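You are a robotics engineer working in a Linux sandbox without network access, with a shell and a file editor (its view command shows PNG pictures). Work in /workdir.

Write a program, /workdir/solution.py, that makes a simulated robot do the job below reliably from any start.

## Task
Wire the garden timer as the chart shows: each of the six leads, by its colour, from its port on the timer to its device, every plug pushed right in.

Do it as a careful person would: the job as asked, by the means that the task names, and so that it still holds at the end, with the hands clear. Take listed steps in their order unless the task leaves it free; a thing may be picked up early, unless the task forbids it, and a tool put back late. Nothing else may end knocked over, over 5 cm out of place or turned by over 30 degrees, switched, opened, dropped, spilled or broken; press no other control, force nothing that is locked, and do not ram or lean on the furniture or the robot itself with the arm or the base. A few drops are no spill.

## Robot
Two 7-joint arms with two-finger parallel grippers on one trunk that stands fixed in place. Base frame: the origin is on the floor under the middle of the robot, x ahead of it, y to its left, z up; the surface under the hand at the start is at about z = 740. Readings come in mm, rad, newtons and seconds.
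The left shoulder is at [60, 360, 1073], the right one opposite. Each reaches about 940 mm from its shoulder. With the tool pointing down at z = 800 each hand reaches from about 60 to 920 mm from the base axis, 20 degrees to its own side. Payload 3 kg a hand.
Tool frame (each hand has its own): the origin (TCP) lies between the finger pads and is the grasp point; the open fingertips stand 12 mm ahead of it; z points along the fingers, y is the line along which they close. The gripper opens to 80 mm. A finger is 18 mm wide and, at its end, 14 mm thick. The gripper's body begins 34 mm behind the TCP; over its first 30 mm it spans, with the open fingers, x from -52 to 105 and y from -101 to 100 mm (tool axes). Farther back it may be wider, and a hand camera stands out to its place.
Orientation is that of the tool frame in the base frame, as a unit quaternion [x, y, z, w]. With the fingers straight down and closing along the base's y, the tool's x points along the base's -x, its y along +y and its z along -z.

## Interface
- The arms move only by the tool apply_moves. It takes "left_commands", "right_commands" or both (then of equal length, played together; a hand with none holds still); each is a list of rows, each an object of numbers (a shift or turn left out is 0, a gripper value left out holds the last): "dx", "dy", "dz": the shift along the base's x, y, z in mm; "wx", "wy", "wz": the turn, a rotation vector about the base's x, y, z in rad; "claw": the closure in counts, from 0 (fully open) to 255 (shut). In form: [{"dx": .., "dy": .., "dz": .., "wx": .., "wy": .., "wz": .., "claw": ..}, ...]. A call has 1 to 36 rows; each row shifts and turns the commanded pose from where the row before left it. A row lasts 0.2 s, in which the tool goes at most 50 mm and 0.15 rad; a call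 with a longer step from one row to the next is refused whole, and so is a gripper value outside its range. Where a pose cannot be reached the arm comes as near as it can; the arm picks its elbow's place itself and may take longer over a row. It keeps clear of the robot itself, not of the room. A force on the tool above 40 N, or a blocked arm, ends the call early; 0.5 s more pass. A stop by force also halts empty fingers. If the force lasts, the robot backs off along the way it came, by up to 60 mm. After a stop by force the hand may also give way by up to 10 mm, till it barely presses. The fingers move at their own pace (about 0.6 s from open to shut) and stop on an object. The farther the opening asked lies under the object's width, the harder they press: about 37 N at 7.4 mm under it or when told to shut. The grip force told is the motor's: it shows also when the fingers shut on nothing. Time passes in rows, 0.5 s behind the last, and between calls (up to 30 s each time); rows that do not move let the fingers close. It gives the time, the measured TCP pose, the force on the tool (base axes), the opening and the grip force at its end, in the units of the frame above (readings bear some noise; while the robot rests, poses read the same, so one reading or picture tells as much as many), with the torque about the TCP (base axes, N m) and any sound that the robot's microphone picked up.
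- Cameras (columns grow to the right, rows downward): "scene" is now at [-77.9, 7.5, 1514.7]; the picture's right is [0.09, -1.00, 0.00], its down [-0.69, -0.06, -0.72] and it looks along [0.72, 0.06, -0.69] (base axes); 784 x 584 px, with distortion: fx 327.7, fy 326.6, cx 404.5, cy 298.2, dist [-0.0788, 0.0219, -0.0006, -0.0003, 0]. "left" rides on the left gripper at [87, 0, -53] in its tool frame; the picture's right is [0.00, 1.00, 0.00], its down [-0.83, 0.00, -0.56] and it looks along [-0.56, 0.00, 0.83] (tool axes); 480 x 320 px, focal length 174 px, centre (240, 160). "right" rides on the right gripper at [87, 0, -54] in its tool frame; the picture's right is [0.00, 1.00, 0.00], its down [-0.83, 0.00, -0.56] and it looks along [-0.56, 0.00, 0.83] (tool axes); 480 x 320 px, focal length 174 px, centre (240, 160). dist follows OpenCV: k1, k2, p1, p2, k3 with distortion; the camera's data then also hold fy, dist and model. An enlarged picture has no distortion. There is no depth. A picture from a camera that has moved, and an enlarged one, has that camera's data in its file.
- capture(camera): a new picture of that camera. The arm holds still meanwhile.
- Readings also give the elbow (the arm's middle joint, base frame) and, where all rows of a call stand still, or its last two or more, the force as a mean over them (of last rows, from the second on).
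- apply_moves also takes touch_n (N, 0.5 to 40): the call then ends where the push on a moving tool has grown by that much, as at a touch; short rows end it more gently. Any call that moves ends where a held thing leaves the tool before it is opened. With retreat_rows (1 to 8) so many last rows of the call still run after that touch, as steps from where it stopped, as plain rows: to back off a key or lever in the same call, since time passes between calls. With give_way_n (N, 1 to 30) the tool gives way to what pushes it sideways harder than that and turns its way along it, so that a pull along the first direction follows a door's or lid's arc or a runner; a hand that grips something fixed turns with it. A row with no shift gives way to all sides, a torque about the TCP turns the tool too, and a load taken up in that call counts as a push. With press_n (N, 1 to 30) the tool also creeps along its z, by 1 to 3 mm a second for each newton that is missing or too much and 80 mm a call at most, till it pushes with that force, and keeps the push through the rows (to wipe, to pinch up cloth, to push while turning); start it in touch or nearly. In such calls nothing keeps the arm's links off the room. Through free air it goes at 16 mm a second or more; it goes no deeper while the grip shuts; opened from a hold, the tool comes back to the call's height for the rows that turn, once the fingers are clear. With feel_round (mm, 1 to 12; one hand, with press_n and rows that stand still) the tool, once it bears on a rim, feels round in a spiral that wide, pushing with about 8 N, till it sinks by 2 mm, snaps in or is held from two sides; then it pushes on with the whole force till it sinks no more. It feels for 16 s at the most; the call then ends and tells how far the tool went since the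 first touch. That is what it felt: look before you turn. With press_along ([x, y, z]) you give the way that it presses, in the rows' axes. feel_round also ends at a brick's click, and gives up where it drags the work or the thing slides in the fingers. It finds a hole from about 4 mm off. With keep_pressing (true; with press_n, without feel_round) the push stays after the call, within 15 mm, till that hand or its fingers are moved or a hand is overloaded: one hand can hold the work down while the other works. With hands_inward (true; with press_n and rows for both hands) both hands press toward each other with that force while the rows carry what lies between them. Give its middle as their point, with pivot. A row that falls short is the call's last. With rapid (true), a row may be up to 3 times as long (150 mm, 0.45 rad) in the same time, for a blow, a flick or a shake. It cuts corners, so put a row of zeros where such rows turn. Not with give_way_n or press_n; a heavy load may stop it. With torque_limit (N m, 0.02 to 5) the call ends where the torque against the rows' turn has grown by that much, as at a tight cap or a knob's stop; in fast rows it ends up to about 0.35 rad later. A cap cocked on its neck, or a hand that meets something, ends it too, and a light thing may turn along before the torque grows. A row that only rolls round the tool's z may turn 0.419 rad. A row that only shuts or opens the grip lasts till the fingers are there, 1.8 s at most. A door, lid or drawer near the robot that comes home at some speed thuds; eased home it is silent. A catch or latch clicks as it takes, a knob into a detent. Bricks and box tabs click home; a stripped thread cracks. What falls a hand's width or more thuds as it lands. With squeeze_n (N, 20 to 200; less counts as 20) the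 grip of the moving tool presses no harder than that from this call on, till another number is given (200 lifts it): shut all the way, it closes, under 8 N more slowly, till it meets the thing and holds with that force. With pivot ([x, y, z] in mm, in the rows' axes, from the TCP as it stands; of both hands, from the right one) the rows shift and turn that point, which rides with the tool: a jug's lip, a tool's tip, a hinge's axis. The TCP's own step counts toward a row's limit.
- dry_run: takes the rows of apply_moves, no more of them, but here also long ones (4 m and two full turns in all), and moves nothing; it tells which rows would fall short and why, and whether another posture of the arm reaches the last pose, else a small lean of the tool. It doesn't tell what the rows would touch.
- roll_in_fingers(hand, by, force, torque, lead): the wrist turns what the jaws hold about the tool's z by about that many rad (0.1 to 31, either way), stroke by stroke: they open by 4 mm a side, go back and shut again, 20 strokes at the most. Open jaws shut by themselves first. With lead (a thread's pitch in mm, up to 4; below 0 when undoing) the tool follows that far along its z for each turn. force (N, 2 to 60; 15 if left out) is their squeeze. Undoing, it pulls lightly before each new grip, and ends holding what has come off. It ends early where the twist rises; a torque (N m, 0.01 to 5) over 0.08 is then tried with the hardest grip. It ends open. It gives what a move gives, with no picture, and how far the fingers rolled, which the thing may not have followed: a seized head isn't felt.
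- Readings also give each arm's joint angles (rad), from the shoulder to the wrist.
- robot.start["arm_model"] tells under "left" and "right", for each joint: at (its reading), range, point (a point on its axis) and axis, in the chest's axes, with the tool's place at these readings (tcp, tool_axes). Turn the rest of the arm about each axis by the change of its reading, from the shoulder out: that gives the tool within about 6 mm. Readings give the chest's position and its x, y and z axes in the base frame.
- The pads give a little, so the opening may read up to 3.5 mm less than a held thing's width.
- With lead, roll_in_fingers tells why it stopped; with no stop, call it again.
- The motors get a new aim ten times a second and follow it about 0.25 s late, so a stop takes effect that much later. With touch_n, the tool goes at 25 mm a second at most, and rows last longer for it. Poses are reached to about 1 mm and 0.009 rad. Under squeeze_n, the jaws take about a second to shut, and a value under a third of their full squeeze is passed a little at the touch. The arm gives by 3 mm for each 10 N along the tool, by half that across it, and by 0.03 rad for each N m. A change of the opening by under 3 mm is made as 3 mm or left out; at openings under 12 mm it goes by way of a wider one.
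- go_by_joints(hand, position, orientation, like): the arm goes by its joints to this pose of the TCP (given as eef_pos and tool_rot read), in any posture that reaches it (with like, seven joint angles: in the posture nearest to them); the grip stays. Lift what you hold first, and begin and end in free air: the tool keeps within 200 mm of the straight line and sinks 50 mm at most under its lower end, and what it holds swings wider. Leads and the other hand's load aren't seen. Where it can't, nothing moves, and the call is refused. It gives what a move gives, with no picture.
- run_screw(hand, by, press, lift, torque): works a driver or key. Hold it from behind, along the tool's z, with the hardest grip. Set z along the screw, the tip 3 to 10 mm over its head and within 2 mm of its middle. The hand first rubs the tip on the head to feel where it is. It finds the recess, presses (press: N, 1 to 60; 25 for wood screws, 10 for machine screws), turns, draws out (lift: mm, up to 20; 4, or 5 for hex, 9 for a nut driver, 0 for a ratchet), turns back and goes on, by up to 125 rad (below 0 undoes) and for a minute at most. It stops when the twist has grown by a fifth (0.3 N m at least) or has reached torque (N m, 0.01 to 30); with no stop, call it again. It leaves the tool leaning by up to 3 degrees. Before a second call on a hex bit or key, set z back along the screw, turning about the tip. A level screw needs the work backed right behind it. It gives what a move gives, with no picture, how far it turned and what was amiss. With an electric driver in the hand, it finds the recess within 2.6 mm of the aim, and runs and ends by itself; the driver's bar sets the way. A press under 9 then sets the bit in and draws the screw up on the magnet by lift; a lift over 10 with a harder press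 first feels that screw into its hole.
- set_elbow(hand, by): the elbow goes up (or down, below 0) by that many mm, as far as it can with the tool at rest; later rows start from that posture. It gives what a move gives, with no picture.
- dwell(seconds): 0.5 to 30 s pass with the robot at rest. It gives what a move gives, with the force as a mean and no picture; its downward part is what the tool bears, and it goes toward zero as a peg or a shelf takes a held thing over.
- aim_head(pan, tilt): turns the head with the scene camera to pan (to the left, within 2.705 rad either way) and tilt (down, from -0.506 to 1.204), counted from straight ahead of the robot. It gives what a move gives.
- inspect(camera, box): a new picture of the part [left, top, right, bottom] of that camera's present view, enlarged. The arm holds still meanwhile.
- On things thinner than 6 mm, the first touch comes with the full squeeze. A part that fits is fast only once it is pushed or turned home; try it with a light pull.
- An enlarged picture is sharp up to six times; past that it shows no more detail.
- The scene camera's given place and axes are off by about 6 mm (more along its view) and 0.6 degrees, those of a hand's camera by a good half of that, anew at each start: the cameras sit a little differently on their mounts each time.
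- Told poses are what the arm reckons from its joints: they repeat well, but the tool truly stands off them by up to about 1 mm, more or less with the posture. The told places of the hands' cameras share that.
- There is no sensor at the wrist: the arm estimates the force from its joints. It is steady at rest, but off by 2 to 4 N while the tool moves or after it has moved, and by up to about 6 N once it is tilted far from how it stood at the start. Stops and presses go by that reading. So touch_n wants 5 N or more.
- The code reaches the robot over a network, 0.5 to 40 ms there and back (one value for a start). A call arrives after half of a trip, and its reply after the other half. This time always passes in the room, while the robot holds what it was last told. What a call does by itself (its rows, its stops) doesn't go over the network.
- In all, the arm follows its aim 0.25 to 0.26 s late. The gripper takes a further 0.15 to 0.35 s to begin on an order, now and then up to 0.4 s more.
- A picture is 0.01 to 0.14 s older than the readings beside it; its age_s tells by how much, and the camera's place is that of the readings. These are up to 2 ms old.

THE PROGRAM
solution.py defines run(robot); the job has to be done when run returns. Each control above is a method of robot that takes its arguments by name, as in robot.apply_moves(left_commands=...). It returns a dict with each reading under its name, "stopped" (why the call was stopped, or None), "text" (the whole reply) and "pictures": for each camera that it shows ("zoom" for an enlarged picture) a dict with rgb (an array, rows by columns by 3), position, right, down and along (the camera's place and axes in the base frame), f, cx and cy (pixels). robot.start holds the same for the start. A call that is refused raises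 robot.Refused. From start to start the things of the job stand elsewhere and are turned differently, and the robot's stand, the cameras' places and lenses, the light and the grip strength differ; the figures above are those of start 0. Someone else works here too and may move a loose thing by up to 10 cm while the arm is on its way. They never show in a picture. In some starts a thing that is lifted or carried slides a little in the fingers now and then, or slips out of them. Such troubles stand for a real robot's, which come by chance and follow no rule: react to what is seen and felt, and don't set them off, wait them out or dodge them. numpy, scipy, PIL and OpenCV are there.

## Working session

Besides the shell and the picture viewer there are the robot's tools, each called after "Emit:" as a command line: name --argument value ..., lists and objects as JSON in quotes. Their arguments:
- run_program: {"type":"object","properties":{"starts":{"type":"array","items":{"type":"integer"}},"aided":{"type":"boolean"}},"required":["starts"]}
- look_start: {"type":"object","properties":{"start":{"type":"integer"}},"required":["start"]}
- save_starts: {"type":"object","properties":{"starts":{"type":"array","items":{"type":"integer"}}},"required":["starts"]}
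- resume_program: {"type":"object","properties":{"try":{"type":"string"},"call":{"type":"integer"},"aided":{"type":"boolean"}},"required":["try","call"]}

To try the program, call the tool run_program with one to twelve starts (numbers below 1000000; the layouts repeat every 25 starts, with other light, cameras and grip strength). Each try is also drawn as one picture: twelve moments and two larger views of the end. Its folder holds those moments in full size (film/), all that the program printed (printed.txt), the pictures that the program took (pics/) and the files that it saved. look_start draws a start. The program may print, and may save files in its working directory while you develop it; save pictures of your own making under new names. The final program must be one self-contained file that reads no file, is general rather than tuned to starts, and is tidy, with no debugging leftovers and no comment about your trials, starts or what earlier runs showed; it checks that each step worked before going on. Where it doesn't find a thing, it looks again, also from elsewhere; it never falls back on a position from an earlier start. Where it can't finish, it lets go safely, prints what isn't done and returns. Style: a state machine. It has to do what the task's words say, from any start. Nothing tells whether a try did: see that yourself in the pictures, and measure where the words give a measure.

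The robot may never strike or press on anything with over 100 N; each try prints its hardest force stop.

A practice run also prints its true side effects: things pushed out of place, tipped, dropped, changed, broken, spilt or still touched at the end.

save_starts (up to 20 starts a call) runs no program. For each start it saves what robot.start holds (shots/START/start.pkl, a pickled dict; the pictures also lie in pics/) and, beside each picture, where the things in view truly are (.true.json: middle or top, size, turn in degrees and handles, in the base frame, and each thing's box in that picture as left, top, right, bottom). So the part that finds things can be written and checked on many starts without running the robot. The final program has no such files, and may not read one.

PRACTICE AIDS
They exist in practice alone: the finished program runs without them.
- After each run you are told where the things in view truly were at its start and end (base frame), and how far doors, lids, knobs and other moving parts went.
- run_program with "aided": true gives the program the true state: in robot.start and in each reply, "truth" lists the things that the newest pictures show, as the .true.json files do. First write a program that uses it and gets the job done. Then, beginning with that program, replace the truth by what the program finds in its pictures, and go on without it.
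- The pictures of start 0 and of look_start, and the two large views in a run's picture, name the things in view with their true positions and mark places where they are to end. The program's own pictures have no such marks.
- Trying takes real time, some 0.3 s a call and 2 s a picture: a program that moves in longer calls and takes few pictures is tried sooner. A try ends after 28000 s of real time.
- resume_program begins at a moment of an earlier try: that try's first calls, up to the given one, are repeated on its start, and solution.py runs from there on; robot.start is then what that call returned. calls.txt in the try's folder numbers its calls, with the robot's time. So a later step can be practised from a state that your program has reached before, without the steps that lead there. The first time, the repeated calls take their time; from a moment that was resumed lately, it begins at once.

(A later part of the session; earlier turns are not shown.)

```bash
cd /workdir/dev && cat p2.py p3.py
```

```text
# ---------------------------------------------------------------- seeing the leads

Plug = namedtuple('Plug', 'colour centre heading pitch score')
TableTop = namedtuple('TableTop', 'front half_width')
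HUES = {'red': (335, 18), 'yellow': (36, 72), 'green': (85, 175), 'blue': (190, 260)}
UNSEEN, OFF_TABLE = 255, 128


def bit(colour):
    return 1 << COLOURS.index(colour)


GREYS = bit('black') | bit('white')  # these tell only against the table


def finger_solids(gap):
    """The corners of the convex parts of both fingers, in the tool's frame."""
    tip = box_corners((-9, 9), (gap / 2, gap / 2 + 14), (-6, 12))
    arm = np.vstack([box_corners((-9, 9), (gap / 2 + 8, gap / 2 + 14), (-6,)),
                     box_corners((-11, 11), (gap / 2 + 10, gap / 2 + 26), (-22, -36))])
    return [solid * [1, side, 1] for solid in (tip, arm) for side in (1, -1)]


def hand_mask(view, tcp, axes, gap, margin):
    """Where a hand camera's picture shows the hand itself."""
    mask = np.zeros(view.rgb.shape[:2], np.uint8)
    for solid in finger_solids(gap) + [box_corners((-52, 22), (-100, 100), (-34, -50))]:
        outline = cv2.convexHull(np.clip(view.project(tcp + solid @ axes.T), -4000, 4000).astype(np.int32))
        cv2.fillConvexPoly(mask, outline, 1)
    return cv2.dilate(mask, disc(max(1, int(margin * view.f / view.depth(tcp))))) > 0


def table_points(view):
    """The point of the table's plane behind each pixel."""
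    uv = np.stack(np.meshgrid(*map(np.arange, view.size)), axis=-1)
    rays = (np.dstack([(uv - view.centre) / view.f, np.ones(uv.shape[:2])]) @ view.axes.T).astype(np.float32)
    return view.position + rays * (view.position[2] / np.maximum(-rays[..., 2:], 0.02))


def without_thin_things(light, usable, radius):
    """A dark and a light estimate of a grey picture without the things that are narrower than a disc."""
    def closed(image):
        return cv2.erode(np.where(usable, cv2.dilate(np.where(usable, image, -9), disc(radius)), 9), disc(radius))

    return closed(-closed(-light)), -closed(-closed(light))


def ground_colour(rgb, on_table, scale):
    """The bare table's colour at each pixel, with the shadows on it; scale is in pixels for a millimetre."""
    size = rgb.shape[1::-1]
    small_size = (size[0] // 4, size[1] // 4)
    small = cv2.resize(rgb, small_size, interpolation=cv2.INTER_AREA)
    usable = cv2.resize(on_table.astype(np.float32), small_size, interpolation=cv2.INTER_AREA) > 0.99
    overall = np.median(small[usable] if usable.sum() > 50 else small.reshape(-1, 3), axis=0)
    ground = np.broadcast_to(overall, small.shape)
    for width, band in ((2.5, 0.35), (1.4, 0.22), (1.0, 0.16), (1.0, 0.13)):
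        ratio = np.log(small / ground)
        weight = (usable & (np.abs(ratio.mean(axis=2)) < band) & (np.ptp(ratio, axis=2) < 0.16)).astype(np.float32)
        spread = min(width * 11 * scale / 4, 25)
        total = cv2.GaussianBlur(small * weight[..., None], (0, 0), spread) + 0.01 * ground
        ground = total / (cv2.GaussianBlur(weight, (0, 0), spread)[..., None] + 0.01)
    light = np.log(small.max(axis=2) / ground.max(axis=2)).astype(np.float32)
    darkest, lightest = without_thin_things(light, usable & (np.ptp(ratio, axis=2) < 0.5), round(13 * scale / 4))
    ground = ground * np.exp(np.clip(np.clip(0, darkest, lightest), -2, 1) * usable)[..., None]
    return cv2.resize(ground.astype(np.float32), size, interpolation=cv2.INTER_LINEAR)


class Sight:
    """A view sorted pixel by pixel: a bit for each lead's colour, and one where the table isn't behind."""

    def __init__(self, view, top, hand=None):
        self.view = view
        self.hand = np.zeros(view.rgb.shape[:2], bool) if hand is None else hand_mask(view, *hand, margin=1.2)
        points = table_points(view)
        x, y = points[..., 0], points[..., 1]
        on_table = (x > top.front + 2) & ((x < -13) | (np.abs(y) > 400) & (x < 40)) & (np.abs(y) < top.half_width - 4)
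        on_table &= ~self.hand
        middle = points[tuple(view.size[::-1] // 2)]
        self.scale = view.f / min(np.linalg.norm(middle - view.position), 2.5 * view.position[2])
        rgb = cv2.GaussianBlur(view.rgb.astype(np.float32), (0, 0), 0.7) + 4
        self.ratio = rgb / ground_colour(rgb, on_table, self.scale)
        hue, saturation, value = cv2.split(cv2.cvtColor(self.ratio, cv2.COLOR_RGB2HSV))
        self.light = self.ratio.mean(axis=2)
        vivid = (saturation > 0.36) & (value > 0.5)
        self.masks = {colour: vivid & ((hue - low) % 360 < (high - low) % 360) for colour, (low, high) in HUES.items()}
        self.masks['white'] = (saturation < 0.2) & (self.light > 1.2)
        self.masks['black'] = (saturation < 0.36) & (value < 0.57)
        bits = sum(mask.astype(np.uint8) * np.uint8(bit(colour)) for colour, mask in self.masks.items())
        wide = widened(bits, max(1, round(0.6 * self.scale))) | widened(bits & np.uint8(GREYS), round(1 + 0.8 * self.scale))
        both = np.array([bits, wide], np.uint8)
        both = np.where(on_table, both, both & ~np.uint8(GREYS) | np.uint8(OFF_TABLE))
        self.exact, self.bits = np.where(self.hand, np.uint8(UNSEEN), both)
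        self.soft = {}

    def likeness(self, colour):
        if colour not in self.soft:
            mask = self.masks[colour].astype(np.float32)
            if colour in ('black', 'white'):
                mask[self.hand] = 0.5 if colour == 'black' else mask[self.hand]
            self.soft[colour] = cv2.GaussianBlur(mask, (0, 0), max(0.8, 0.45 * self.scale))
        return self.soft[colour]


def widened(bits, radius):
    return sum(cv2.dilate(bits & np.uint8(bit(colour)), disc(radius)) for colour in COLOURS)


def bulky(layer):
    """Where a layer of the map is as wide as a plug."""
    return cv2.morphologyEx(np.minimum(layer, 1), cv2.MORPH_OPEN, disc(5))


def plug_outline():
    """Points on a plug's outline: along the axis, across it, toward the eye; and the way out at each."""
    points = []
    for side in (1, -1):
        points += [(along, side * RADIUS, 0, 0, side, 0) for along in np.linspace(-14.5, 14, 8)]
        points += [(along, side * width, 0, 0, side, 0) for along, width in ((-20, 3.6), (-23, 3.3), (-25.5, 3.05))]
        points += [(along, side * 2.0, 0, 0, side, 0) for along in (-30, -34)]
        for end, angles in ((1, (8, 22, 36, 50, 64)), (-1, (48, 58, 68))):
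            for across, up in zip(np.sin(np.radians(angles)), np.cos(np.radians(angles))):
                points.append((end * HALF_BODY, side * RADIUS * across, RADIUS * up, end, side * across * 0.5, up * 0.5))
    return np.array(points)


OUTLINE = plug_outline()
REAR_OUTLINE = OUTLINE[(OUTLINE[:, 0] < -9) & (OUTLINE[:, 0] > -31)]


def outline_scores(sights, colour, poses, band, outline=OUTLINE):
    """How well plugs at these poses (x, y, z, heading, pitch) fill the colour's outline in the sights."""
    centre, axis = poses[:, None, :3], direction(poses[:, 3], poses[:, 4]).T[:, None]
    scores, weights = np.zeros(len(poses)), np.zeros(len(poses))
    for sight in sights:
        eye = sight.view.position - centre
        ahead = (eye * axis).sum(axis=2, keepdims=True)
        toward = eye - ahead * axis
        toward = toward / np.linalg.norm(toward, axis=2, keepdims=True)
        across = np.cross(axis, toward)
        bulge = toward * np.sign(outline[:, 3:4]) * np.sign(outline[:, :1] - ahead)
        rim = centre + outline[:, :1] * axis + outline[:, 1:2] * across + outline[:, 2:3] * bulge
        out = outline[:, 3:4] * axis + outline[:, 4:5] * across + outline[:, 5:] * bulge
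        inner, shown = sight.view.sample(rim - min(band, 2.0) * out, sight.likeness(colour))
        outer, also = sight.view.sample(rim + band * out, sight.likeness(colour))
        seen = shown & also
        scores += ((inner - outer) * seen).sum(axis=1)
        weights += np.maximum(seen.sum(axis=1), 0.8 * len(outline) * (seen[:1].mean() > 0.3))
    return scores / np.maximum(weights, 1)


def fit_plug(sights, guess, spread, bands=(2.5, 1.2)):
    """The plug near the guess; spread is the doubt along, across, up, in heading and in pitch."""
    axes = Frame(yaw=guess.heading).axes
    first = np.array([*guess.centre, guess.heading, guess.pitch])
    spread, rng = np.array(spread, float), np.random.default_rng(0)

    def poses(steps):
        shifts = steps * spread
        return first + np.column_stack([shifts[:, :3] @ axes.T, shifts[:, 3:]])

    mean, cloud = np.zeros(5), np.eye(5)
    for band in bands:
        for _ in range(5):
            steps = mean + np.vstack([np.zeros(5), rng.normal(size=(300, 5)) @ np.linalg.cholesky(cloud).T])
            merit = outline_scores(sights, guess.colour, poses(steps), band) - 0.012 * (steps ** 2).sum(axis=1)
            best = steps[np.argsort(-merit)[:24]]
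            cloud = (best - mean).T @ (best - mean) / len(best) + 1e-4 * np.eye(5)
            mean = best.mean(axis=0)
    found = poses(mean[None])
    score = outline_scores(sights, guess.colour, found, 2.0)[0]
    return Plug(guess.colour, np.maximum(found[0, :3], (-np.inf, -np.inf, RADIUS)), wrap(found[0, 3]), found[0, 4], score)


def seen_in_socket(sights, colour, y):
    """How clearly the sights show a plug of this colour in the socket at y, and how far it stands out."""
    outs = np.arange(-5.0, 11.1, 0.25)
    poses = np.array([[-HALF_BODY - out, y + side, SOCKET_Z, 0, 0] for out in outs for side in (-1, -0.5, 0, 0.5, 1)])
    scores = outline_scores(sights, colour, poses, 1.5, REAR_OUTLINE).reshape(len(outs), -1).max(axis=1)
    return scores.max(), np.average(outs, weights=np.maximum(scores - scores.max() + 0.08, 0))


class TableMap:
    """What lies before the board, level by level: the cells that the cameras agree to see in a lead's colour."""
    LEVELS = np.array([2.0, 6.0, 10.0, 14.0, 18.0, 23.0, 28.0, 33.0, 38.0, 43.0, 48.0, 53.0])

    def __init__(self, sights, low, high):
        self.sights, self.low = sights, np.array(low, float)
        self.shape = tuple(np.round(np.subtract(high, low)).astype(int))
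        eyes = {}
        for sight in sights:
            first = next(other for other in sights if np.linalg.norm(other.view.position - sight.view.position) < 5)
            eyes.setdefault(first, []).append(sight)
        self.pictures = [np.bitwise_and.reduce([self.slice(sight.view, sight.exact, 4.0) for sight in eye])
                         for eye in eyes.values()]
        self.layers, self.solid = np.zeros((2, len(self.LEVELS), *self.shape), np.uint8)
        self.grid = self.low + np.moveaxis(np.indices(self.shape), 0, -1)
        board = fixed_height(self.grid, ())
        for index, level in enumerate(self.LEVELS):
            slices = np.array([np.bitwise_and.reduce([self.slice(sight.view, sight.bits, level) for sight in eye])
                               for eye in eyes.values()])
            self.layers[index] = self.solid[index] = self.agreed(slices, level) * (board < level)
            if index >= 2:
                lying = np.array([self.lying_behind(eye[0].view.position, level) for eye in eyes.values()])
                self.solid[index] &= np.bitwise_or.reduce(np.where(slices == UNSEEN, 0, slices) & ~lying)
        shaded = cv2.dilate(np.bitwise_or.reduce(self.solid[:3]) & ~np.uint8(bit('black')), disc(4)) > 0
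        self.solid[:2, shaded] &= ~np.uint8(bit('black'))
        self.solid[2] |= self.solid[1] * bulky(self.solid[1])

    @staticmethod
    def agreed(slices, level):
        """A cell has a colour if two eyes see that there and none sees past the cell."""
        layer = np.zeros(slices.shape[1:], np.uint8)
        for colour in COLOURS:
            blind = (slices & OFF_TABLE > 0) if bit(colour) & GREYS else (slices == UNSEEN)
            seen = (slices & bit(colour) > 0) & ~blind
            needed = np.clip((~blind).sum(axis=0), 1 if level < 8 else 2, 2)
            covered = blind | (slices & ~np.uint8(OFF_TABLE) > 0)
            layer[(seen.sum(axis=0) >= needed) & covered.all(axis=0)] |= bit(colour)
        return layer

    def lying_behind(self, eye, level):
        """The leads on the table that an eye sees through each cell of a level: they explain its colour there."""
        behind = np.zeros(self.shape, np.uint8)
        for low, layer in zip(self.LEVELS, (*self.layers[:2], self.layers[2] * bulky(self.layers[2]))[:2 + (level > 10)]):
            stretch = (eye[2] - low) / (eye[2] - level)
            warp = np.column_stack([stretch * np.eye(2), ((eye[:2] - self.low) * (1 - stretch))[::-1]])
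            behind |= cv2.warpAffine(layer, warp, self.shape[::-1], flags=cv2.INTER_NEAREST | cv2.WARP_INVERSE_MAP)
        return widened(behind, 2)

    def slice(self, view, bits, level):
        lens = np.array([[view.f, 0, view.centre[0]], [0, view.f, view.centre[1]], [0, 0, 1]])
        onto = np.column_stack([[0, 1, 0], [1, 0, 0], np.append(self.low, level) - view.position])
        return cv2.warpPerspective(bits, lens @ view.axes.T @ onto, self.shape[::-1],
                                   flags=cv2.INTER_NEAREST | cv2.WARP_INVERSE_MAP, borderValue=UNSEEN)

    def at(self, image, points, outside=0):
        cells = np.round(points[..., :2] - self.low).astype(int)
        inside = np.all((cells >= 0) & (cells < self.shape), axis=-1)
        cells = np.clip(cells, 0, np.array(self.shape) - 1)
        return np.where(inside, image[..., cells[..., 0], cells[..., 1]], outside)

    def confirm_with(self, other):
        """Drops what a map from other eyes doesn't show nearby: shadows and false depths."""
        seen = other.at(other.solid, self.grid, UNSEEN)
        for index, layer in enumerate(self.solid):
            layer &= widened(np.bitwise_or.reduce(seen[max(0, index - 2):index + 3]), 6)

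    def cells(self, colour):
        return np.any(self.solid & bit(colour), axis=0)

    def lying_on(self, colour):
        """The leads that lie across this one: they cut its picture into pieces."""
        around = cv2.dilate(self.cells(colour).astype(np.uint8), disc(4)) > 0
        votes = Counter()
        for bits in self.pictures:
            own = cv2.morphologyEx(np.uint8(around & (bits & bit(colour) > 0)), cv2.MORPH_OPEN, np.ones((2, 2)))
            _, pieces, stats, _ = cv2.connectedComponentsWithStats(own)
            pieces = np.where(stats[pieces, cv2.CC_STAT_AREA] > 40, pieces, 0).astype(np.uint16)
            first, last = cv2.erode(pieces - 1, disc(7)) + 1, cv2.dilate(pieces, disc(7))
            count, gaps = cv2.connectedComponents(np.uint8(first != last))
            across = set()
            for gap in range(1, count):
                filling = bits[(gaps == gap) & (pieces == 0) & (bits != UNSEEN)]
                area, other = max((np.count_nonzero(filling & bit(other)), other) for other in COLOURS if other != colour)
                if area > 0.25 * len(filling):
                    across.add(other)
            votes.update(across)
        return votes

    def plugs(self, colour, plugged):
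        """The plugs of one colour that aren't in a socket, the clearest first."""
< truncated lines 274-311 >
...(-merits)
            _, distinct = np.unique(np.round(np.column_stack([ends / 2, headings / 10])[order]), axis=0, return_index=True)
            kept = order[np.sort(distinct)[:80]]
            steps = np.column_stack([ends, headings])[kept]
            paths, merits = np.concatenate([paths[kept // len(turns)], steps[:, None]], axis=1), merits[kept]
            if merits[0] > best_merit:
                best, best_merit = paths[0], merits[0]
            if merits[0] < best_merit - 3:
                break
        return best

    def longest_stretch(self, colour):
        """A piece of a lead that is traced without a plug to begin from."""
        cells = np.argwhere(cv2.erode(self.cells(colour).astype(np.uint8), disc(1)))
        seeds = cells[len(cells) // 6::max(1, len(cells) // 3)] + self.low
        paths = [self.trace(colour, seed, heading) for seed in seeds for heading in range(0, 360, 45)]
        return max(paths, key=len, default=np.zeros((0, 3)))

    def height(self, colour, point):
        """The height of a lead where it passes over a point; None if it doesn't."""
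        weights = (self.at(self.solid, np.append(point[:2], 0) + plane((-1, 0, 1), (-1, 0, 1), 0)) & bit(colour) > 0)
        weights = weights.sum(axis=(1, 2))
        if not weights.any():
            return None
        run = np.convolve(weights, [1, 1, 1], 'same').argmax()
        near = np.abs(np.arange(len(weights)) - run) <= 2
        return np.average(self.LEVELS[near], weights=weights[near])


def overlap(plug, other):
    offset = other.centre - plug.centre
    axis = direction(plug.heading, plug.pitch)
    return np.linalg.norm(offset - np.clip(offset @ axis, -28, 22) * axis) < 9


def first_edge(views, grid):
    """The first row of a grid on the table at which the colour steps all along the row; None if there is none."""
    steps = []
    for view in views:
        rgb, shown = view.sample(grid)
        light = np.log(rgb.astype(np.float32) + 4)
        steps.append(np.where(shown[5:] & shown[:-5], np.abs(light[5:] - light[:-5]).mean(axis=2), 0))
    steps = np.percentile(np.max(steps, axis=0), 25, axis=1)
    if steps.max() < 0.07:
        return None
    first = np.argmax(steps > 0.07)
    return grid[first + steps[first:first + 6].argmax() + 2, 0]


def table_top(views):
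    """Where the table ends before the board, and at the nearer of its sides."""
    front = first_edge(views, plane(np.arange(-150, -350, -1), np.arange(-450, 451, 3), 0))
    if front is None:
        raise Setback("the table's front edge isn't seen")
    xs = np.arange(front[0] + 10, -20, 2)
    ends = [first_edge(views, plane(xs, side * np.arange(520, 760), 0).swapaxes(0, 1)) for side in (1, -1)]
    widths = [abs(end[1]) for end in ends if end is not None]
    if not widths:
        raise Setback("the table's ends aren't seen")
    return TableTop(float(front[0]), float(min(widths)))


# ---------------------------------------------------------------- planning a grip

# A hold: the plug's middle in the tool's frame, and the tool's tilt and yaw when the plug points level along x.
Hold = namedtuple('Hold', 'offset lean turn')
USUAL_HOLD = Hold(np.array([-3.0, 0.0, 8.0]), 16.0, 0.0)
Grip = namedtuple('Grip', 'cost hand pose opening hold direct bite')
# A spot on a cable: its place and heading, the heading toward the plug, and the length that would hang from there.
Spot = namedtuple('Spot', 'point heading toward length cost')
BLOCKED = 6.0  # a cost from which a grip isn't worth trying
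FIRM_BITE = 1.0  # mm by which the fingertips must pass a plug's axis to push it home
RELAY = 2.5  # the cost of laying a plug down to take it anew


def hand_points():
    """Points on the parts of the hand that can come near the board, in the tool's frame."""
    palm = box_corners((-22, 0, 22), np.linspace(-101, 101, 41), (-34,))
    boxes = [box_corners((-52, -28), (-18, 0, 18), (-46,)), box_corners((93,), (-18, -9, 0, 9, 18), (-48,)),
             box_corners((102,), (-18, 0, 18), (-60,)), box_corners((112,), (-18, 0, 18), (-72,))]
    knuckles = box_corners((-10, 10), (-36, -30, 30, 36), (-18,))
    tips = box_corners((-9, 0, 9), (-23, -16, -9, 9, 16, 23), (12,))
    return np.vstack([palm, *boxes, knuckles]), tips


UPPER_HAND, FINGERTIPS = hand_points()


def axes_of(poses):
    return tool_axes(*poses[:, 3:].T)


def headroom(poses, plugged):
    """How far each pose keeps the hand above the fixed things, and its upper part above the loose plugs."""
    upper, tips = (poses[:, None, :3] + part @ axes_of(poses).transpose(0, 2, 1) for part in (UPPER_HAND, FINGERTIPS))
    above = (upper[..., 2] - np.maximum(fixed_height(upper, plugged), 11)).min(axis=1)
    floor = fixed_height(tips, plugged)
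    return np.minimum(above, np.where(floor > 0, tips[..., 2] - floor, 99).min(axis=1))


def within_reach(rig, hand, poses):
    """The poses with their yaw as the wrist can turn to it, and which of them the arm reaches."""
    along_tool = axes_of(poses)[..., 2]
    arm = poses[:, :3] - 207 * along_tool - rig.shoulder(hand)
    along = (arm * along_tool).sum(axis=1)
    stretch = np.hypot(along, np.sqrt((arm ** 2).sum(axis=1) - along ** 2) - 88)
    easiest = np.degrees(np.arctan2(arm[:, 1], arm[:, 0])) - 45 * SIDE[hand]
    turned = poses.copy()
    turned[:, 3] = easiest + wrap(poses[:, 3] - easiest)
    return turned, (stretch < 700) & (np.abs(turned[:, 3] - easiest) < 146)


def holding(hold, centre, heading=0.0, roll=0.0):
    """The hand's pose that has the held plug level, with its middle at centre."""
    angles = heading + hold.turn, hold.lean, roll
    return pose(centre - tool_axes(*angles) @ hold.offset, *angles)


def hold_of(plug, hand_pose):
    backward = abs(wrap(hand_pose[3] - plug.heading)) > 90
    return Hold((plug.centre - hand_pose[:3]) @ tool_axes(*hand_pose[3:]),
                hand_pose[4] + (plug.pitch if backward else -plug.pitch), 180.0 * backward)


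def at_tail(socket, lean, roll):
    """The hand's pose that has the pads just behind the body of a plug in its socket."""
    return holding(Hold(np.array([0.0, 0.0, 5.0]), lean, 0.0), seat(socket, 4 + HALF_BODY + 10), roll=roll)


def seating_roll(rig, hand, hold, socket, plugged):
    """The least roll with which this hand can push the plug home; None if it can't."""
    if hold.turn:
        return None
    rolls = np.array([0, 5, 9]) * -SIDE[hand]
    poses = np.array([holding(hold, seat(socket), roll=roll) for roll in rolls])
    pushed = poses + [4, 0, 0, 0, 0, 0]
    possible = within_reach(rig, hand, pushed)[1] & (headroom(poses, plugged) > 1.5)
    return rolls[possible][0] if possible.any() else None


def grip_poses(point, heading, pitch, leans, rolls, opening):
    """Poses that have a point between the pads as deep as the table allows, and how far the tips pass it."""
    poses = np.array([pose(point, heading + turn, lean + sign * pitch, roll)
                      for turn, sign in ((0, 1), (180, -1)) for lean in leans for roll in rolls])
    axes = axes_of(poses)
    tips = box_corners((-9, 9), (-opening / 2 - 14, opening / 2 + 14), (12,))
    lowest = -(axes[:, 2] @ tips.T).min(axis=1)
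    depth = np.maximum((lowest - point[2]) / -axes[:, 2, 2], 5.0)
    poses[:, :3] -= depth[:, None] * axes[..., 2]
    return poses, 12 - depth


def clutter(table, colour, point, heading, width):
    """What is in the fingers' way, for each millimetre from 30 behind a point to 30 ahead: beside it and over it."""
    across = np.arange(-26.0, 26.1)
    cells = table.at(table.solid, point + plane(np.arange(-30.0, 30.1), across, 0) @ Frame(yaw=heading).axes.T)
    level = table.LEVELS[:, None, None] - point[2] + width / 2
    middle = np.abs(across) <= width / 2 + 3
    cells = np.where(middle, cells & ~np.uint8(bit(colour)), cells) > 0
    low, high = (cells & (level <= 7)).any(axis=0), (cells & (level > 7)).any(axis=0)
    over = (cells & (level > width)).any(axis=0)
    beside = np.where(high, 0.05, 0.015 * low) * np.interp(np.abs(across), (0, 16, 26), (1, 1, 0.3))
    return beside[:, ~middle].sum(axis=1), over[:, middle].sum(axis=1)


def plug_grips(rig, table, plug, socket, plugged):
    """The ways to take a plug by its body, the best first."""
    beside, over = clutter(table, plug.colour, plug.centre, plug.heading, 2 * RADIUS)
    along = np.arange(-30, 31)
    axis = direction(plug.heading, plug.pitch)
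    grips = []
    for place, (rolls, opening) in itertools.product((-3, -6, -9, 0), (((0,), 20), ((-18, -15, -12, -7, 7, 12, 15, 18), 17))):
        pads = np.abs(along - place) <= 11
        burden = np.where(pads, 0.2, np.where(along > place, 0.04 * (along < 22), 0.015))
        cost = beside[pads].sum() + (over * burden).sum() + 0.12 * abs(place + 3)
        poses, bites = grip_poses(plug.centre + place * axis, plug.heading, plug.pitch, (16, 8, 22, 0), rolls, opening)
        room = headroom(poses, plugged)
        for hand in SIDE:
            turned, reached = within_reach(rig, hand, poses)
            for target, bite, clear in zip(*(values[reached & (room > 1)] for values in (turned, bites, room))):
                hold = hold_of(plug, target)
                direct = bite > FIRM_BITE and seating_roll(rig, hand, hold, socket, plugged) is not None
                effort = np.linalg.norm(rig.shoulder(hand) - plug.centre) / 1000
                effort += 0.07 * abs(target[5]) + 0.02 * abs(hold.lean - 14) + hold.turn / 180 + (0 if direct else RELAY)
                risk = 0.2 * max(0, 4 - clear) + 1.2 * max(0, FIRM_BITE + 0.5 - bite)
                grips.append(Grip(cost + effort + risk, hand, target, opening, hold, direct, bite))
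    return sorted(grips, key=lambda grip: grip.cost)


def cable_grips(rig, table, colour, spots, plugged):
    """The ways to pinch a cable, the best first; their holds count the cable as straight up to the plug."""
    grips = []
    for spot in spots:
        height = table.height(colour, spot.point)
        if height is None:
            continue
        point = np.append(spot.point, max(2.0, height - 2))
        beside, over = clutter(table, colour, point, spot.heading, 4.0)
        cost = spot.cost + beside[19:42].sum() + 0.2 * over[19:42].sum() + point[2] / 20
        poses = grip_poses(point, spot.heading, 0, (0, 8, 16), (0,), 14)[0]
        room = headroom(poses, plugged)
        for hand in SIDE:
            turned, reached = within_reach(rig, hand, poses)
            for target, clear in zip(turned[reached & (room > 2)], room[reached & (room > 2)]):
                offset = (point + spot.length * direction(spot.toward) - target[:3]) @ tool_axes(*target[3:])
                hold = Hold(offset, target[4], wrap(target[3] - spot.toward))
                effort = np.linalg.norm(rig.shoulder(hand) - point) / 1000 + abs(hold.turn) / 360 + 0.04 * hold.lean
                grips.append(Grip(cost + effort + 0.15 * max(0, 6 - clear), hand, target, 14, hold, False, 0.0))
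    return sorted(grips, key=lambda grip: grip.cost)


def bend_spots(path):
    """Spots about the middle of a lead that is traced from one of its plugs; its bend is the best."""
    spots = []
    for index, (x, y, heading) in list(enumerate(path))[20:70]:
        toward, aside = bearing(path[0, :2] - (x, y)), abs(5 * index - CABLE_LENGTH / 2)
        cost = aside / 50 + 1.5 * abs(np.cos(np.radians(heading - toward)))
        spots.append(Spot(np.array([x, y]), heading, toward, CABLE_LENGTH / 2 + aside - TAIL_END, cost))
    return spots


def end_spots(path, from_loose_end):
    """Spots toward the loose end of a lead that is traced from that plug or from the one in its socket."""
    spots = []
    for index, (x, y, heading) in list(enumerate(path))[3:28] if from_loose_end else list(enumerate(path))[16:]:
        length = (5 * index if from_loose_end else CABLE_LENGTH - 5 * index) - TAIL_END
        spots.append(Spot(np.array([x, y]), heading, heading + 180 * from_loose_end, length, max(length, 60) / 50))
    return spots


def clearance(table, bits):
    return cv2.distanceTransform((~np.any(table.solid & np.uint8(bits), axis=0)).astype(np.uint8), cv2.DIST_L2, 3)


def side_spot(rig, top, hand, hold):
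    """The hand's last pose when it lays a whole lead at the table's end, the plugs toward the board; or None."""
    y = np.clip(top.half_width - 95, 420, 505) * SIDE[hand]
    x = top.front - 35 + 0.4 * (np.linalg.norm(hold.offset) + TAIL_END - CABLE_LENGTH / 2)
    poses, reached = within_reach(rig, hand, np.array([pose((x, y, 20), hold.turn, hold.lean)]))
    return poses[0] if reached[0] else None


def free_spot(rig, table, top, colour, hand, hold, socket, plugged, avoid):
    """A pose that lays the held plug on a clear part of the table, in reach of a hand that can seat it."""
    clear, own = clearance(table, ~np.uint8(bit(colour))), clearance(table, bit(colour))
    spots = plane(np.arange(top.front + 35, -55, 8), np.arange(-440, 441, 10), RADIUS).reshape(-1, 3)
    here, length = rig.pose(hand), np.linalg.norm(hold.offset)
    takers = [taker for taker in SIDE if seating_roll(rig, taker, USUAL_HOLD, socket, plugged) is not None]
    anchors = [seat(other) for other in CHART[colour] if other in plugged]
    best, best_cost = None, np.inf
    for heading in range(-90, 91, 15):
        shifts = np.hstack([spots, np.zeros_like(spots)])
        poses, reached = within_reach(rig, hand, holding(hold, np.zeros(3), heading) + shifts)
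        around = spots[:, None] + np.array([[-3, -14, 0], [-3, 14, 0], [14, 0, 0], [-20, 0, 0]]) @ Frame(yaw=heading).axes.T
        cost = 0.35 * np.maximum(0, 24 - table.at(clear, around).min(axis=1))
        cost += 0.1 * np.maximum(0, 20 - table.at(own, around).min(axis=1))
        cost += np.linalg.norm(spots[:, :2] - here[:2], axis=1) / 150 + np.abs(poses[:, 3] - here[3]) / 120
        cost += np.abs(spots[:, 1] - SOCKETS[socket]) / 400 + abs(heading) / 90
        cost += np.maximum(0, top.front + 70 - spots[:, 0] + 30 * np.cos(np.radians(heading))) / 25
        for anchor in anchors:
            cost += np.maximum(0, np.linalg.norm(poses[:, :3] - anchor, axis=1) + length + 90 - CABLE_LENGTH) / 10
        for place in avoid:
            cost += 3 * (np.linalg.norm(spots[:, :2] - place[:2], axis=1) < 35)
        again = holding(USUAL_HOLD, np.zeros(3), heading) + shifts
        margins = [again + [*offset, 0, turn, 0, 0] for *offset, turn in ((20, 20, 15), (20, -20, -15))]
        retaken = np.any([np.all([within_reach(rig, taker, tried)[1] for tried in margins], axis=0)
                          for taker in takers], axis=0)
        order = np.flatnonzero(reached & retaken & (cost < best_cost))
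        order = order[np.argsort(cost[order])][:300]
        if len(order):
            fits = np.min([headroom(tried[order], plugged) for tried in (poses, *margins)], axis=0) > 3
            if fits.any():
                best, best_cost = poses[order[fits][0]], cost[order[fits][0]]
    return best
```

```bash
cd /workdir/dev && sed -n 1,420p p4.py
```

```text
# ---------------------------------------------------------------- the job

# A step: the plug to move, if it is seen; its socket, or None to lay out the whole lead; and the cable's spots
# if that is to be pinched instead of the plug.
Step = namedtuple('Step', 'cost colour plug socket grip spots')
Failure = namedtuple('Failure', 'place by_cable')
# A lead that was just let go, and the hand's way down to that place.
Release = namedtuple('Release', 'colour way')
# How the hands look at the sockets: yaw, tilt, distance and height.
SOCKET_VIEWS = ((0, 15, 170, 200), (30, 20, 110, 110), (0, 35, 130, 120), (-30, 20, 110, 110), (0, 0, 75, 130))
# Where the hands look at the table from: x in the board's frame and y from the robot's middle; the first is the usual place.
LOOKOUTS = ((-75.0, 310.0), (-140.0, 190.0), (-140.0, 430.0), (-30.0, 240.0))
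LOOKOUT_Z = 280.0
CARRY_X, CARRY_Z = -100.0, 72.0
ENTER_N, HOME_N, SNAG_N = 21.0, 30.0, 11.0
# The steps, sideways and up, of a hand that rocks a plug; a pushing hand sinks, so they go mostly up.
ROCKING = np.repeat([(0, 0, 1.5), (0, 0, -1.5), (0, 1.5, 0), (0, -1.5, 0), (0, 1.5, 0), (0, 0, -1.5), (0, 0, 1.5)],
                    (4, 3, 2, 4, 2, 2, 2), axis=0)
MAX_ROUNDS, MAX_PUSHES = 90, 6


class Wiring:
    """The job as a state machine: each state is a method that returns the next one."""

    def __init__(self, robot):
        self.rig = Rig(robot)
        self.head_aims = [(0.0, 0.75), (0.3, 0.65), (-0.3, 0.65), (0.0, 0.55)]
        self.sightings, self.top, self.table = [], None, None
        self.plugged = {}  # socket: how far its plug is seen to stand out; infinite if that isn't seen
        self.pressed = {}  # socket: these readings since its plug was last pressed home
        self.loose, self.failures = {}, {colour: [] for colour in COLOURS}
        self.laid_out, self.tries = Counter(), Counter()
        self.step = self.hand = self.hold = self.released = self.last_colour = None
        self.wary, self.face = False, 0.0
        self.rounds = self.pushes = self.setbacks = self.blind_rounds = 0

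    def run(self):
        state = self.find_board
        while state:
            try:
                state = state()
            except (Setback, self.rig.robot.Refused) as why:
                print(f'{state.__name__}: {why}')
                self.setbacks += 1
                state = self.slip_free if isinstance(why, Stuck) and self.released else self.recover
                if self.setbacks > MAX_ROUNDS:
                    state = self.give_up if self.setbacks == MAX_ROUNDS + 1 else None
        undone = [f'{COLOUR_OF[socket]} to {socket}' for socket in SOCKETS if not self.is_home(socket)]
        print('Not done: ' + ', '.join(undone) if undone else 'All twelve plugs are seen right in.')

    def is_home(self, socket):
        """A plug is to be seen in, and no farther out than at first; a hidden one is to be felt in a second time."""
        if socket not in self.pressed:
            return False
        out, again = self.plugged[socket], self.tries[socket]
        if out == np.inf:
            return again > 0
        return out < min(np.median(self.pressed[socket][:3]) + 1.0 + 0.6 * again, 0.5)

    def sight(self, camera, points):
        view = self.rig.look(camera, points)
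        return Sight(view, self.top, (*self.rig.tool(camera), self.rig.gap(camera)) if camera in SIDE else None)

    # ------------------------------------------------------------ looking

    def sighting(self, camera, picture, doubt):
        return camera, picture, find_holes(self.rig.view(camera, picture), doubt)

    def find_board(self):
        """Finds the row of sockets with the head's camera."""
        rig = self.rig
        rig.frame, rig.fix = Frame(), {camera: np.zeros(7) for camera in rig.fix}
        rig.move_both({hand: [rig.parked(hand)] for hand in SIDE})
        views = {y: rig.look('scene', box_corners((650, 950), (y - 230, y + 230), (SOCKET_Z,))) for y in (-330, 0, 330)}
        rig.frame = match_board(np.vstack([dark_dots(view, np.arange(620.0, 980.0), np.arange(y - 200.0, y + 200.0))
                                           for y, view in views.items()]))
        self.sightings = [self.sighting('scene', view.picture, (10, 10)) for view in views.values()]
        return self.calibrate

    def calibrate(self):
        """Looks at the sockets with both hands, to place the board and to correct all three cameras."""
        rig, sightings = self.rig, self.sightings
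        for number, (yaw, tilt, distance, z) in enumerate(SOCKET_VIEWS):
            rig.move_both({hand: [pose([0, 200 * side, z] - distance * direction(yaw), yaw, tilt)]
                           for hand, side in SIDE.items()})
            shots = [(hand, rig.look(hand, box_corners((0,), np.multiply(span, side), (25, 70))).picture)
                     for hand, side in SIDE.items() for span in ((0, 190), (150, 345))]
            if number == 0:
                rig.frame = recentred(rig.frame, [rig.view(*shot) for shot in shots])
            sightings += [self.sighting(*shot, (12, 14)) for shot in shots]
        for doubt in (None, (8, 8), (4, 4)):
            if doubt:
                sightings = [self.sighting(camera, picture, doubt) for camera, picture, _ in sightings]
            seen = Counter(camera for camera, _, found in sightings for _ in found)
            if seen['scene'] < 8 or min(seen[hand] for hand in SIDE) < 16:
                raise Setback('a camera sees too few sockets')
            sound = adjust(rig, sightings)
        if not sound:
            raise Setback('the cameras disagree about the sockets')
        self.go_to_lookouts()
        parts = [('scene', -510), ('scene', 0), ('scene', 510), ('left', 510), ('right', -510)]
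        self.top = table_top([rig.look(camera, box_corners((-350, -20), (y - 260, y + 260), (0,))) for camera, y in parts])
        return self.survey

    def go_to_lookouts(self, number=0):
        rig, ways = self.rig, {}
        x, y = LOOKOUTS[number % len(LOOKOUTS)]
        for hand, side in SIDE.items():
            here = rig.pose(hand)
            ways[hand] = [raised(here, max(0, 130 - here[2])), pose((x, side * y - rig.frame.origin[1], LOOKOUT_Z), 0, -8)]
        rig.move_both(ways, gap=80, **({'touch_n': SNAG_N} if self.wary else {}))
        self.wary = False
        for hand in SIDE:
            rig.spread_elbow(hand)

    def survey(self):
        """Maps the table with all three cameras: which plugs are in, and where the others lie."""
        self.rounds += 1
        self.go_to_lookouts()
        self.check_sockets()
        if self.blind_rounds:
            self.go_to_lookouts(self.blind_rounds)
        depth, width = (self.top.front - 10, 30), min(self.top.half_width, 590)
        sights = [self.sight('scene', box_corners(depth, (y - 200, y + 200), (0,))) for y in (-385, 0, 385)]
        for hand, side in SIDE.items():
            for span in ((-250, 60), (-10, 300), (250, 590)):
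                sights.append(self.sight(hand, box_corners(depth, np.multiply(span, side), (0,))))
        self.table = TableMap(sights, (self.top.front, -width), (30, width))
        self.loose = {colour: self.table.plugs(colour, self.plugged) for colour in COLOURS if self.empty_sockets(colour)}
        if self.released and self.released.colour in self.loose and self.table.cells(self.released.colour).sum() < 1000:
            raise Stuck(f"the {self.released.colour} lead isn't seen where it was let go")
        self.released = None
        return self.choose

    def empty_sockets(self, colour):
        return [socket for socket in CHART[colour] if socket not in self.plugged]

    def check_sockets(self):
        """Notes for each socket with a plug in it how far that still stands out."""
        rig, names = self.rig, list(SOCKETS)
        for group in (names[:2], names[2:4], names[4:8], names[8:10], names[10:]):
            group = [socket for socket in group if socket in self.plugged]
            if not group:
                continue
            hand = min(SIDE, key=lambda own: abs(rig.pose(own)[1] - SOCKETS[group[0]]))
            span = SOCKETS[group[0]] + 25, SOCKETS[group[-1]] - 25
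            sight = self.sight(hand, box_corners((-80, 10), span, (SOCKET_Z,)))
            empty = [names[index] for index, _ in find_holes(sight.view, (2, 2))]
            for socket in group:
                score, out = seen_in_socket([sight], COLOUR_OF[socket], SOCKETS[socket])
                if socket in empty or (score < 0.3 and socket not in self.pressed):
                    print(f'No plug is seen in {socket}.')
                    del self.plugged[socket]
                    self.pressed.pop(socket, None)
                elif score < 0.3:
                    self.plugged[socket] = np.inf
                elif score > 0.6:
                    self.plugged[socket] = out
                    self.pressed.get(socket, []).append(out)

    # ------------------------------------------------------------ deciding

    def choose(self):
        """Picks the plug to move next, and how."""
        doubtful = [socket for socket in self.plugged if not self.is_home(socket) and self.tries[socket] < MAX_PUSHES]
        if not (doubtful or self.loose) or self.rounds > MAX_ROUNDS:
            return self.finish
        self.pushes = 0
        for socket in sorted(doubtful, key=lambda name: self.tries[name]):
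            if not self.loose or 1.0 < self.plugged[socket] < np.inf and self.tries[socket] < 2:
                return self.plan_second_push(socket)
        covers = {colour: self.table.lying_on(colour) for colour in self.loose}
        for colour in sorted(self.loose, key=lambda own: self.turn_of(own, covers[own])):
            empty = self.empty_sockets(colour)
            steps = self.first_steps(colour, covers[colour]) if len(empty) == 2 else self.last_steps(colour, empty[0])
            if steps:
                self.step = min(steps, key=lambda step: step.cost)
                self.hand, self.last_colour, self.blind_rounds = self.step.grip.hand, colour, 0
                self.tries[colour] += 1
                return self.approach
        self.blind_rounds += 1
        raise Setback('no plug or cable can be gripped')

    def turn_of(self, colour, cover):
        """A lead that is begun is finished, unless it keeps failing. Else the topmost goes first, and of equals
        the one nearest to the board or to the table's edge, where it would be hard to get at later."""
        begun = self.laid_out[colour] or len(self.empty_sockets(colour)) == 1
        under = sum(votes // 2 for other, votes in cover.items() if other in self.loose)
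        xs = np.nonzero(self.table.cells(colour))[0] + self.table.low[0]
        off_middle = abs(np.median(xs) - (self.top.front - 30) / 2) if len(xs) else 0
        return self.tries[colour] // 8, not begun, not (begun and colour == self.last_colour), under, -off_middle

    def path_from(self, colour, centre, heading):
        return self.table.trace(colour, centre + TAIL_END * direction(heading), heading + 180)

    def first_steps(self, colour, cover):
        """A lead that lies free is taken by a plug; any other is drawn out by its bend and laid at the side."""
        plugs, fetched = self.loose[colour], self.laid_out[colour]
        ways = [[found for socket in CHART[colour] for found in
                 self.with_best_grip(Step(self.detour(plug, socket), colour, plug, socket, None, None), self.table, SIDE)]
                for plug in plugs]
        hardest = max(min((step.grip.cost for step in own), default=9) for own in ways) if len(plugs) == 2 else 9
        covered = max(cover.values(), default=0) > min(fetched, 1)
        hindrance = 10 if covered else 0 if fetched else 3 * np.clip(hardest - 4, 0, 3)
        steps = [step._replace(cost=step.cost + hindrance) for own in ways for step in own]
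        paths = [self.path_from(colour, plug.centre, plug.heading) for plug in plugs]
        for plug, path in zip(plugs, paths) if fetched else ():
            socket = min(CHART[colour], key=lambda name: self.detour(plug, name))
            steps += self.with_best_grip(Step(BLOCKED + hindrance, colour, plug, socket, None, end_spots(path, True)), self.table, SIDE)
        spots = [spot for path in paths for spot in bend_spots(path)] or bend_spots(self.table.longest_stretch(colour))
        return steps + self.with_best_grip(Step(5 + 5 * fetched, colour, None, None, None, spots), self.table, SIDE)

    def last_steps(self, colour, socket):
        """The second plug is taken by its body, or else fetched by its cable."""
        steps = []
        for plug in self.loose[colour]:
            step = Step(0.0, colour, plug, socket, None, None)
            spots = end_spots(self.path_from(colour, plug.centre, plug.heading), True)
            steps += self.with_best_grip(step, self.table, SIDE)
            steps += self.with_best_grip(step._replace(cost=BLOCKED, spots=spots), self.table, SIDE)
        spots = end_spots(self.path_from(colour, seat(partner(socket)), 0.0), False)
        return steps + self.with_best_grip(Step(BLOCKED + RELAY, colour, None, socket, None, spots), self.table, SIDE)

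    def detour(self, plug, socket):
        """The cost of the way to a socket. The lead is to get no twist, and its other plug is to be dragged little."""
        y, other_y = SOCKETS[socket], SOCKETS[partner(socket)]
        cost = abs(y - plug.centre[1]) / 600
        for twin in self.loose[plug.colour]:
            if twin is not plug:
                on_the_left = np.cross(direction(plug.heading) + direction(twin.heading), plug.centre - twin.centre)[2] > 0
                cost += on_the_left != (y > other_y)
                cost += 4 * (abs(y - twin.centre[1]) > max(abs(other_y - twin.centre[1]), 420))
        return cost

    def with_best_grip(self, step, table, hands):
        """The step with its best grip, in a list; the list is empty if there is none."""
        by_cable = step.spots is not None
        if by_cable:
            grips = cable_grips(self.rig, table, step.colour, step.spots, self.plugged)
        else:
            grips = plug_grips(self.rig, table, step.plug, step.socket, self.plugged)
        failed = [failure.place for failure in self.failures[step.colour] if failure.by_cable == by_cable]
        steps = [step._replace(grip=grip, cost=step.cost + grip.cost
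                               + 4 * sum(np.linalg.norm(grip.pose[:2] - place[:2]) < 18 for place in failed))
                 for grip in grips if grip.hand in hands]
        for found in sorted(steps, key=lambda step: step.cost):
            if step.socket or side_spot(self.rig, self.top, found.grip.hand, found.grip.hold) is not None:
                return [found]
        return []

    def plan_second_push(self, socket):
        self.tries[socket] += 1
        others = set(self.plugged) - {socket}
        for hand in sorted(SIDE, key=lambda own: np.linalg.norm(self.rig.shoulder(own) - seat(socket))):
            roll = seating_roll(self.rig, hand, USUAL_HOLD, socket, others)
            if roll is not None:
                back = np.clip(np.nan_to_num(self.plugged[socket], posinf=0) - 1, 0, 4)
                target = shifted(at_tail(socket, USUAL_HOLD.lean, roll), (-back, 0, 0))
                grip = Grip(0.0, hand, target, 18, USUAL_HOLD, True, 0.0)
                self.hand, self.step = hand, Step(0.0, COLOUR_OF[socket], None, socket, grip, None)
                return self.reach_tail
        raise Setback(f'no hand reaches {socket}')

    # ------------------------------------------------------------ taking a plug

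    def approach(self):
        """Looks at the place from three sides on the way down, and plans the grip anew on what that shows."""
        rig, hand, step = self.rig, self.hand, self.step
        target = step.grip.pose
        place = (target[:3] if step.spots else step.plug.centre) * [1, 1, 0]
        aside = 55 * SIDE[hand] * direction(target[3] + 90)
        stops = [pose(place + aside + [0, 0, 160], target[3], 6), pose(place - aside + [0, 0, 150], target[3], 6),
                 pose(backed_off(target, 85)[:3], *target[3:5])]
        sights = []
        for stop in stops:
            rig.move_both({hand: [stop], OTHER[hand]: [rig.parked(OTHER[hand])]}, gap=step.grip.opening)
            sights.append(self.sight(hand, place + box_corners((-55, 55), (-55, 55), (0, 15))))
        near = TableMap(sights, place[:2] - 65, place[:2] + 65)
        near.confirm_with(self.table)
        if step.spots:
            step = step._replace(spots=self.spots_again(near, place))
        else:
            plug = near.plug_near(step.colour, step.plug.centre)
            if plug.score < 0.55 or np.linalg.norm(plug.centre - step.plug.centre) > 12:
                raise Setback(f"the {step.colour} plug isn't seen where it was")
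            step = step._replace(plug=plug)
        again = [found for found in self.with_best_grip(step, near, [hand]) if abs(found.grip.pose[3] - target[3]) < 100]
        patience = max(BLOCKED + RELAY, step.grip.cost + 2) + 3 * len(self.failures[step.colour])
        if not again or again[0].grip.cost > patience:
            raise Setback(f'the fingers have no room at the {step.colour} lead')
        self.step = again[0]
        return self.take

    def spots_again(self, near, place):
        """The cable's spots around a place, as the nearer map shows them."""
        spots, cells = [], near.cells(self.step.colour)
        for spot in self.step.spots:
            line = spot.point + np.arange(-7.0, 7.1)[:, None] * direction(spot.heading + 90)[:2]
            hits = near.at(cells, line) > 0
            if hits.any() and np.linalg.norm(spot.point - place[:2]) < 35:
                spots.append(spot._replace(point=line[hits].mean(axis=0)))
        if not spots:
            raise Setback(f"the {self.step.colour} cable isn't seen where it was")
        return spots

    def take(self):
        """Lowers the open fingers till they touch, and shuts them."""
        rig, hand, step = self.rig, self.hand, self.step
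        target = step.grip.pose
        rig.move(hand, backed_off(target, 70), gap=step.grip.opening)
        rig.move(hand, backed_off(target, 45), step=12)
        if rig.miss(hand, backed_off(target, 45)) > 4:
            raise Setback(f"the {hand} hand doesn't reach the {step.colour} lead")
        rig.move(hand, backed_off(target, -2.5), step=2.5, touch_n=6)
        short = (rig.pose(hand) - target) @ (backed_off(target, 1) - target)
        if short > (7 if step.spots else 5):
            raise Setback(f'the fingers met something beside the {step.colour} lead')
        if step.grip.bite - short < FIRM_BITE - 0.5:
            self.step = step._replace(grip=step.grip._replace(direct=False))
        self.hold = step.grip.hold if step.spots else hold_of(step.plug, rig.pose(hand))
        rig.set_gap(hand, 0)
        self.check_grip()
        if not step.spots:
            return self.lift
        self.wary = step.socket is not None
        return self.haul_in if step.socket and np.linalg.norm(self.hold.offset) > 170 else self.draw_out

    def check_grip(self):
        gap = self.rig.gap(self.hand)
        least, most = (7.5, 11.6) if not self.step.spots else (0.8, 6.5) if self.step.socket else (0.8, 4.2)
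        if not least < gap < most:
            self.hold = None
            raise Setback(f'the fingers stand {gap:.1f} mm apart on the {self.step.colour} lead')

    def carry(self, *targets, limit=SNAG_N):
        stopped = self.rig.move(self.hand, *targets, step=5, touch_n=limit)
        self.check_grip()
        if stopped:
            raise Setback(f'the {self.step.colour} lead was held up')

    def arc_to(self, target):
        """A long way with a lead's first plug goes high, so that its cable isn't dragged over the table."""
        here = self.rig.pose(self.hand)
        rise = np.clip(np.linalg.norm(target[:2] - here[:2]) / 2 - 100, 0, 120) * (partner(self.step.socket) not in self.plugged)
        return raised(0.6 * here + 0.4 * target, rise), target

    def lift(self):
        """Draws the plug up and back, away from the board."""
        plug, here = self.step.plug, self.rig.pose(self.hand)
        back = -8 * direction(plug.heading) * (abs(plug.heading) < 100)
        above = [min(plug.centre[0] + back[0], CARRY_X), plug.centre[1] + back[1], CARRY_Z]
        self.carry(shifted(backed_off(here, 22), back), holding(self.hold, above, here[3] - self.hold.turn))
        return self.bring if self.step.grip.direct else self.lay_down

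    def draw_out(self):
        """Pulls the pinched cable away from its plugs, out from under what lies on it."""
        here, whole, top = self.rig.pose(self.hand), self.step.socket is None, self.top
        end = shifted(here, -direction(here[3] - self.hold.turn) * (130 if whole else 50))
        end[:2] = np.clip(end[:2], (top.front + 50, 45 - top.half_width), (CARRY_X - 20, top.half_width - 45))
        self.carry(raised(here, 10), raised(end, 90 if whole else 45))
        return self.lay_out

    def haul_in(self):
        """Lifts the cable over the socket that holds it, which draws a far or hanging plug in before the board."""
        here, length, y = self.rig.pose(self.hand), np.linalg.norm(self.hold.offset), SOCKETS[partner(self.step.socket)]
        height = min(length, SOCKET_Z + CABLE_LENGTH - length)
        aside = y + 110 * np.sign(SOCKETS[self.step.socket] - y)
        self.carry(raised(here, 10), pose((-50, y, height), *here[3:]), pose((-125, aside, 100), *here[3:]))
        return self.let_go

    def lay_out(self):
        """Lifts the cable till its plugs hang free, and lays it down straight, the plugs first."""
        hand, step, hold = self.hand, self.step, self.hold
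        target = self.clear_spot() if step.socket else side_spot(self.rig, self.top, hand, hold)
        length, here = np.linalg.norm(hold.offset), self.rig.pose(hand)
        reach, hang = (length if step.socket else -50 - target[0]) * direction(target[3] - hold.turn), 1.1 * length + 25
        way = [raised(shifted(target, ahead * reach), up * hang) for ahead, up in ((1, 1), (0.9, 0.75), (0.45, 0.46), (0, 0.02))]
        self.carry(raised((3 * here + way[0]) / 4, 0.6 * (way[0][2] - here[2])), *way)
        self.released = Release(step.colour, way)
        if step.socket is None:
            self.laid_out[step.colour] += 1
            self.failures[step.colour].clear()
        return self.let_go

    def clear_spot(self):
        step = self.step
        avoid = [failure.place for failure in self.failures[step.colour]]
        avoid += [plug.centre for plug in self.loose.get(step.colour, ())]
        target = free_spot(self.rig, self.table, self.top, step.colour, self.hand, self.hold, step.socket, self.plugged, avoid)
        if target is None:
            raise Setback(f'there is no clear spot for the {step.colour} plug')
        return target

    def lay_down(self):
        """Lays the plug on a clear spot, to take it anew from there."""
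        target = self.clear_spot()
        self.carry(*self.arc_to(raised(target, 60)))
        self.rig.move(self.hand, raised(target, 12), step=5, touch_n=7) or self.rig.move(self.hand, raised(target, 2), step=2, touch_n=6)
        return self.let_go

    def let_go(self):
        """Opens the fingers and lifts them; from a cable they open wide, for it springs up onto their ledges."""
        rig, hand, here = self.rig, self.hand, self.rig.pose(self.hand)
        pinching = self.step.spots and rig.gap(hand) < 7
        rig.set_gap(hand, np.clip(2 * (-here[0] - 34), 20, 80) if pinching else 20)
        self.released = self.released or Release(self.step.colour, [pose((min(here[0], CARRY_X), here[1], 45), *here[3:5])])
        self.step = self.hold = None
        rig.move(hand, backed_off(here, 45), step=10)
        return self.survey

    # ------------------------------------------------------------ plugging in

    def bring(self):
        """Carries the plug to before its socket."""
        self.carry(*self.arc_to(holding(self.hold, [CARRY_X, SOCKETS[self.step.socket], CARRY_Z - 6])))
        self.face = PIN_END - HALF_BODY
        return self.aim
```

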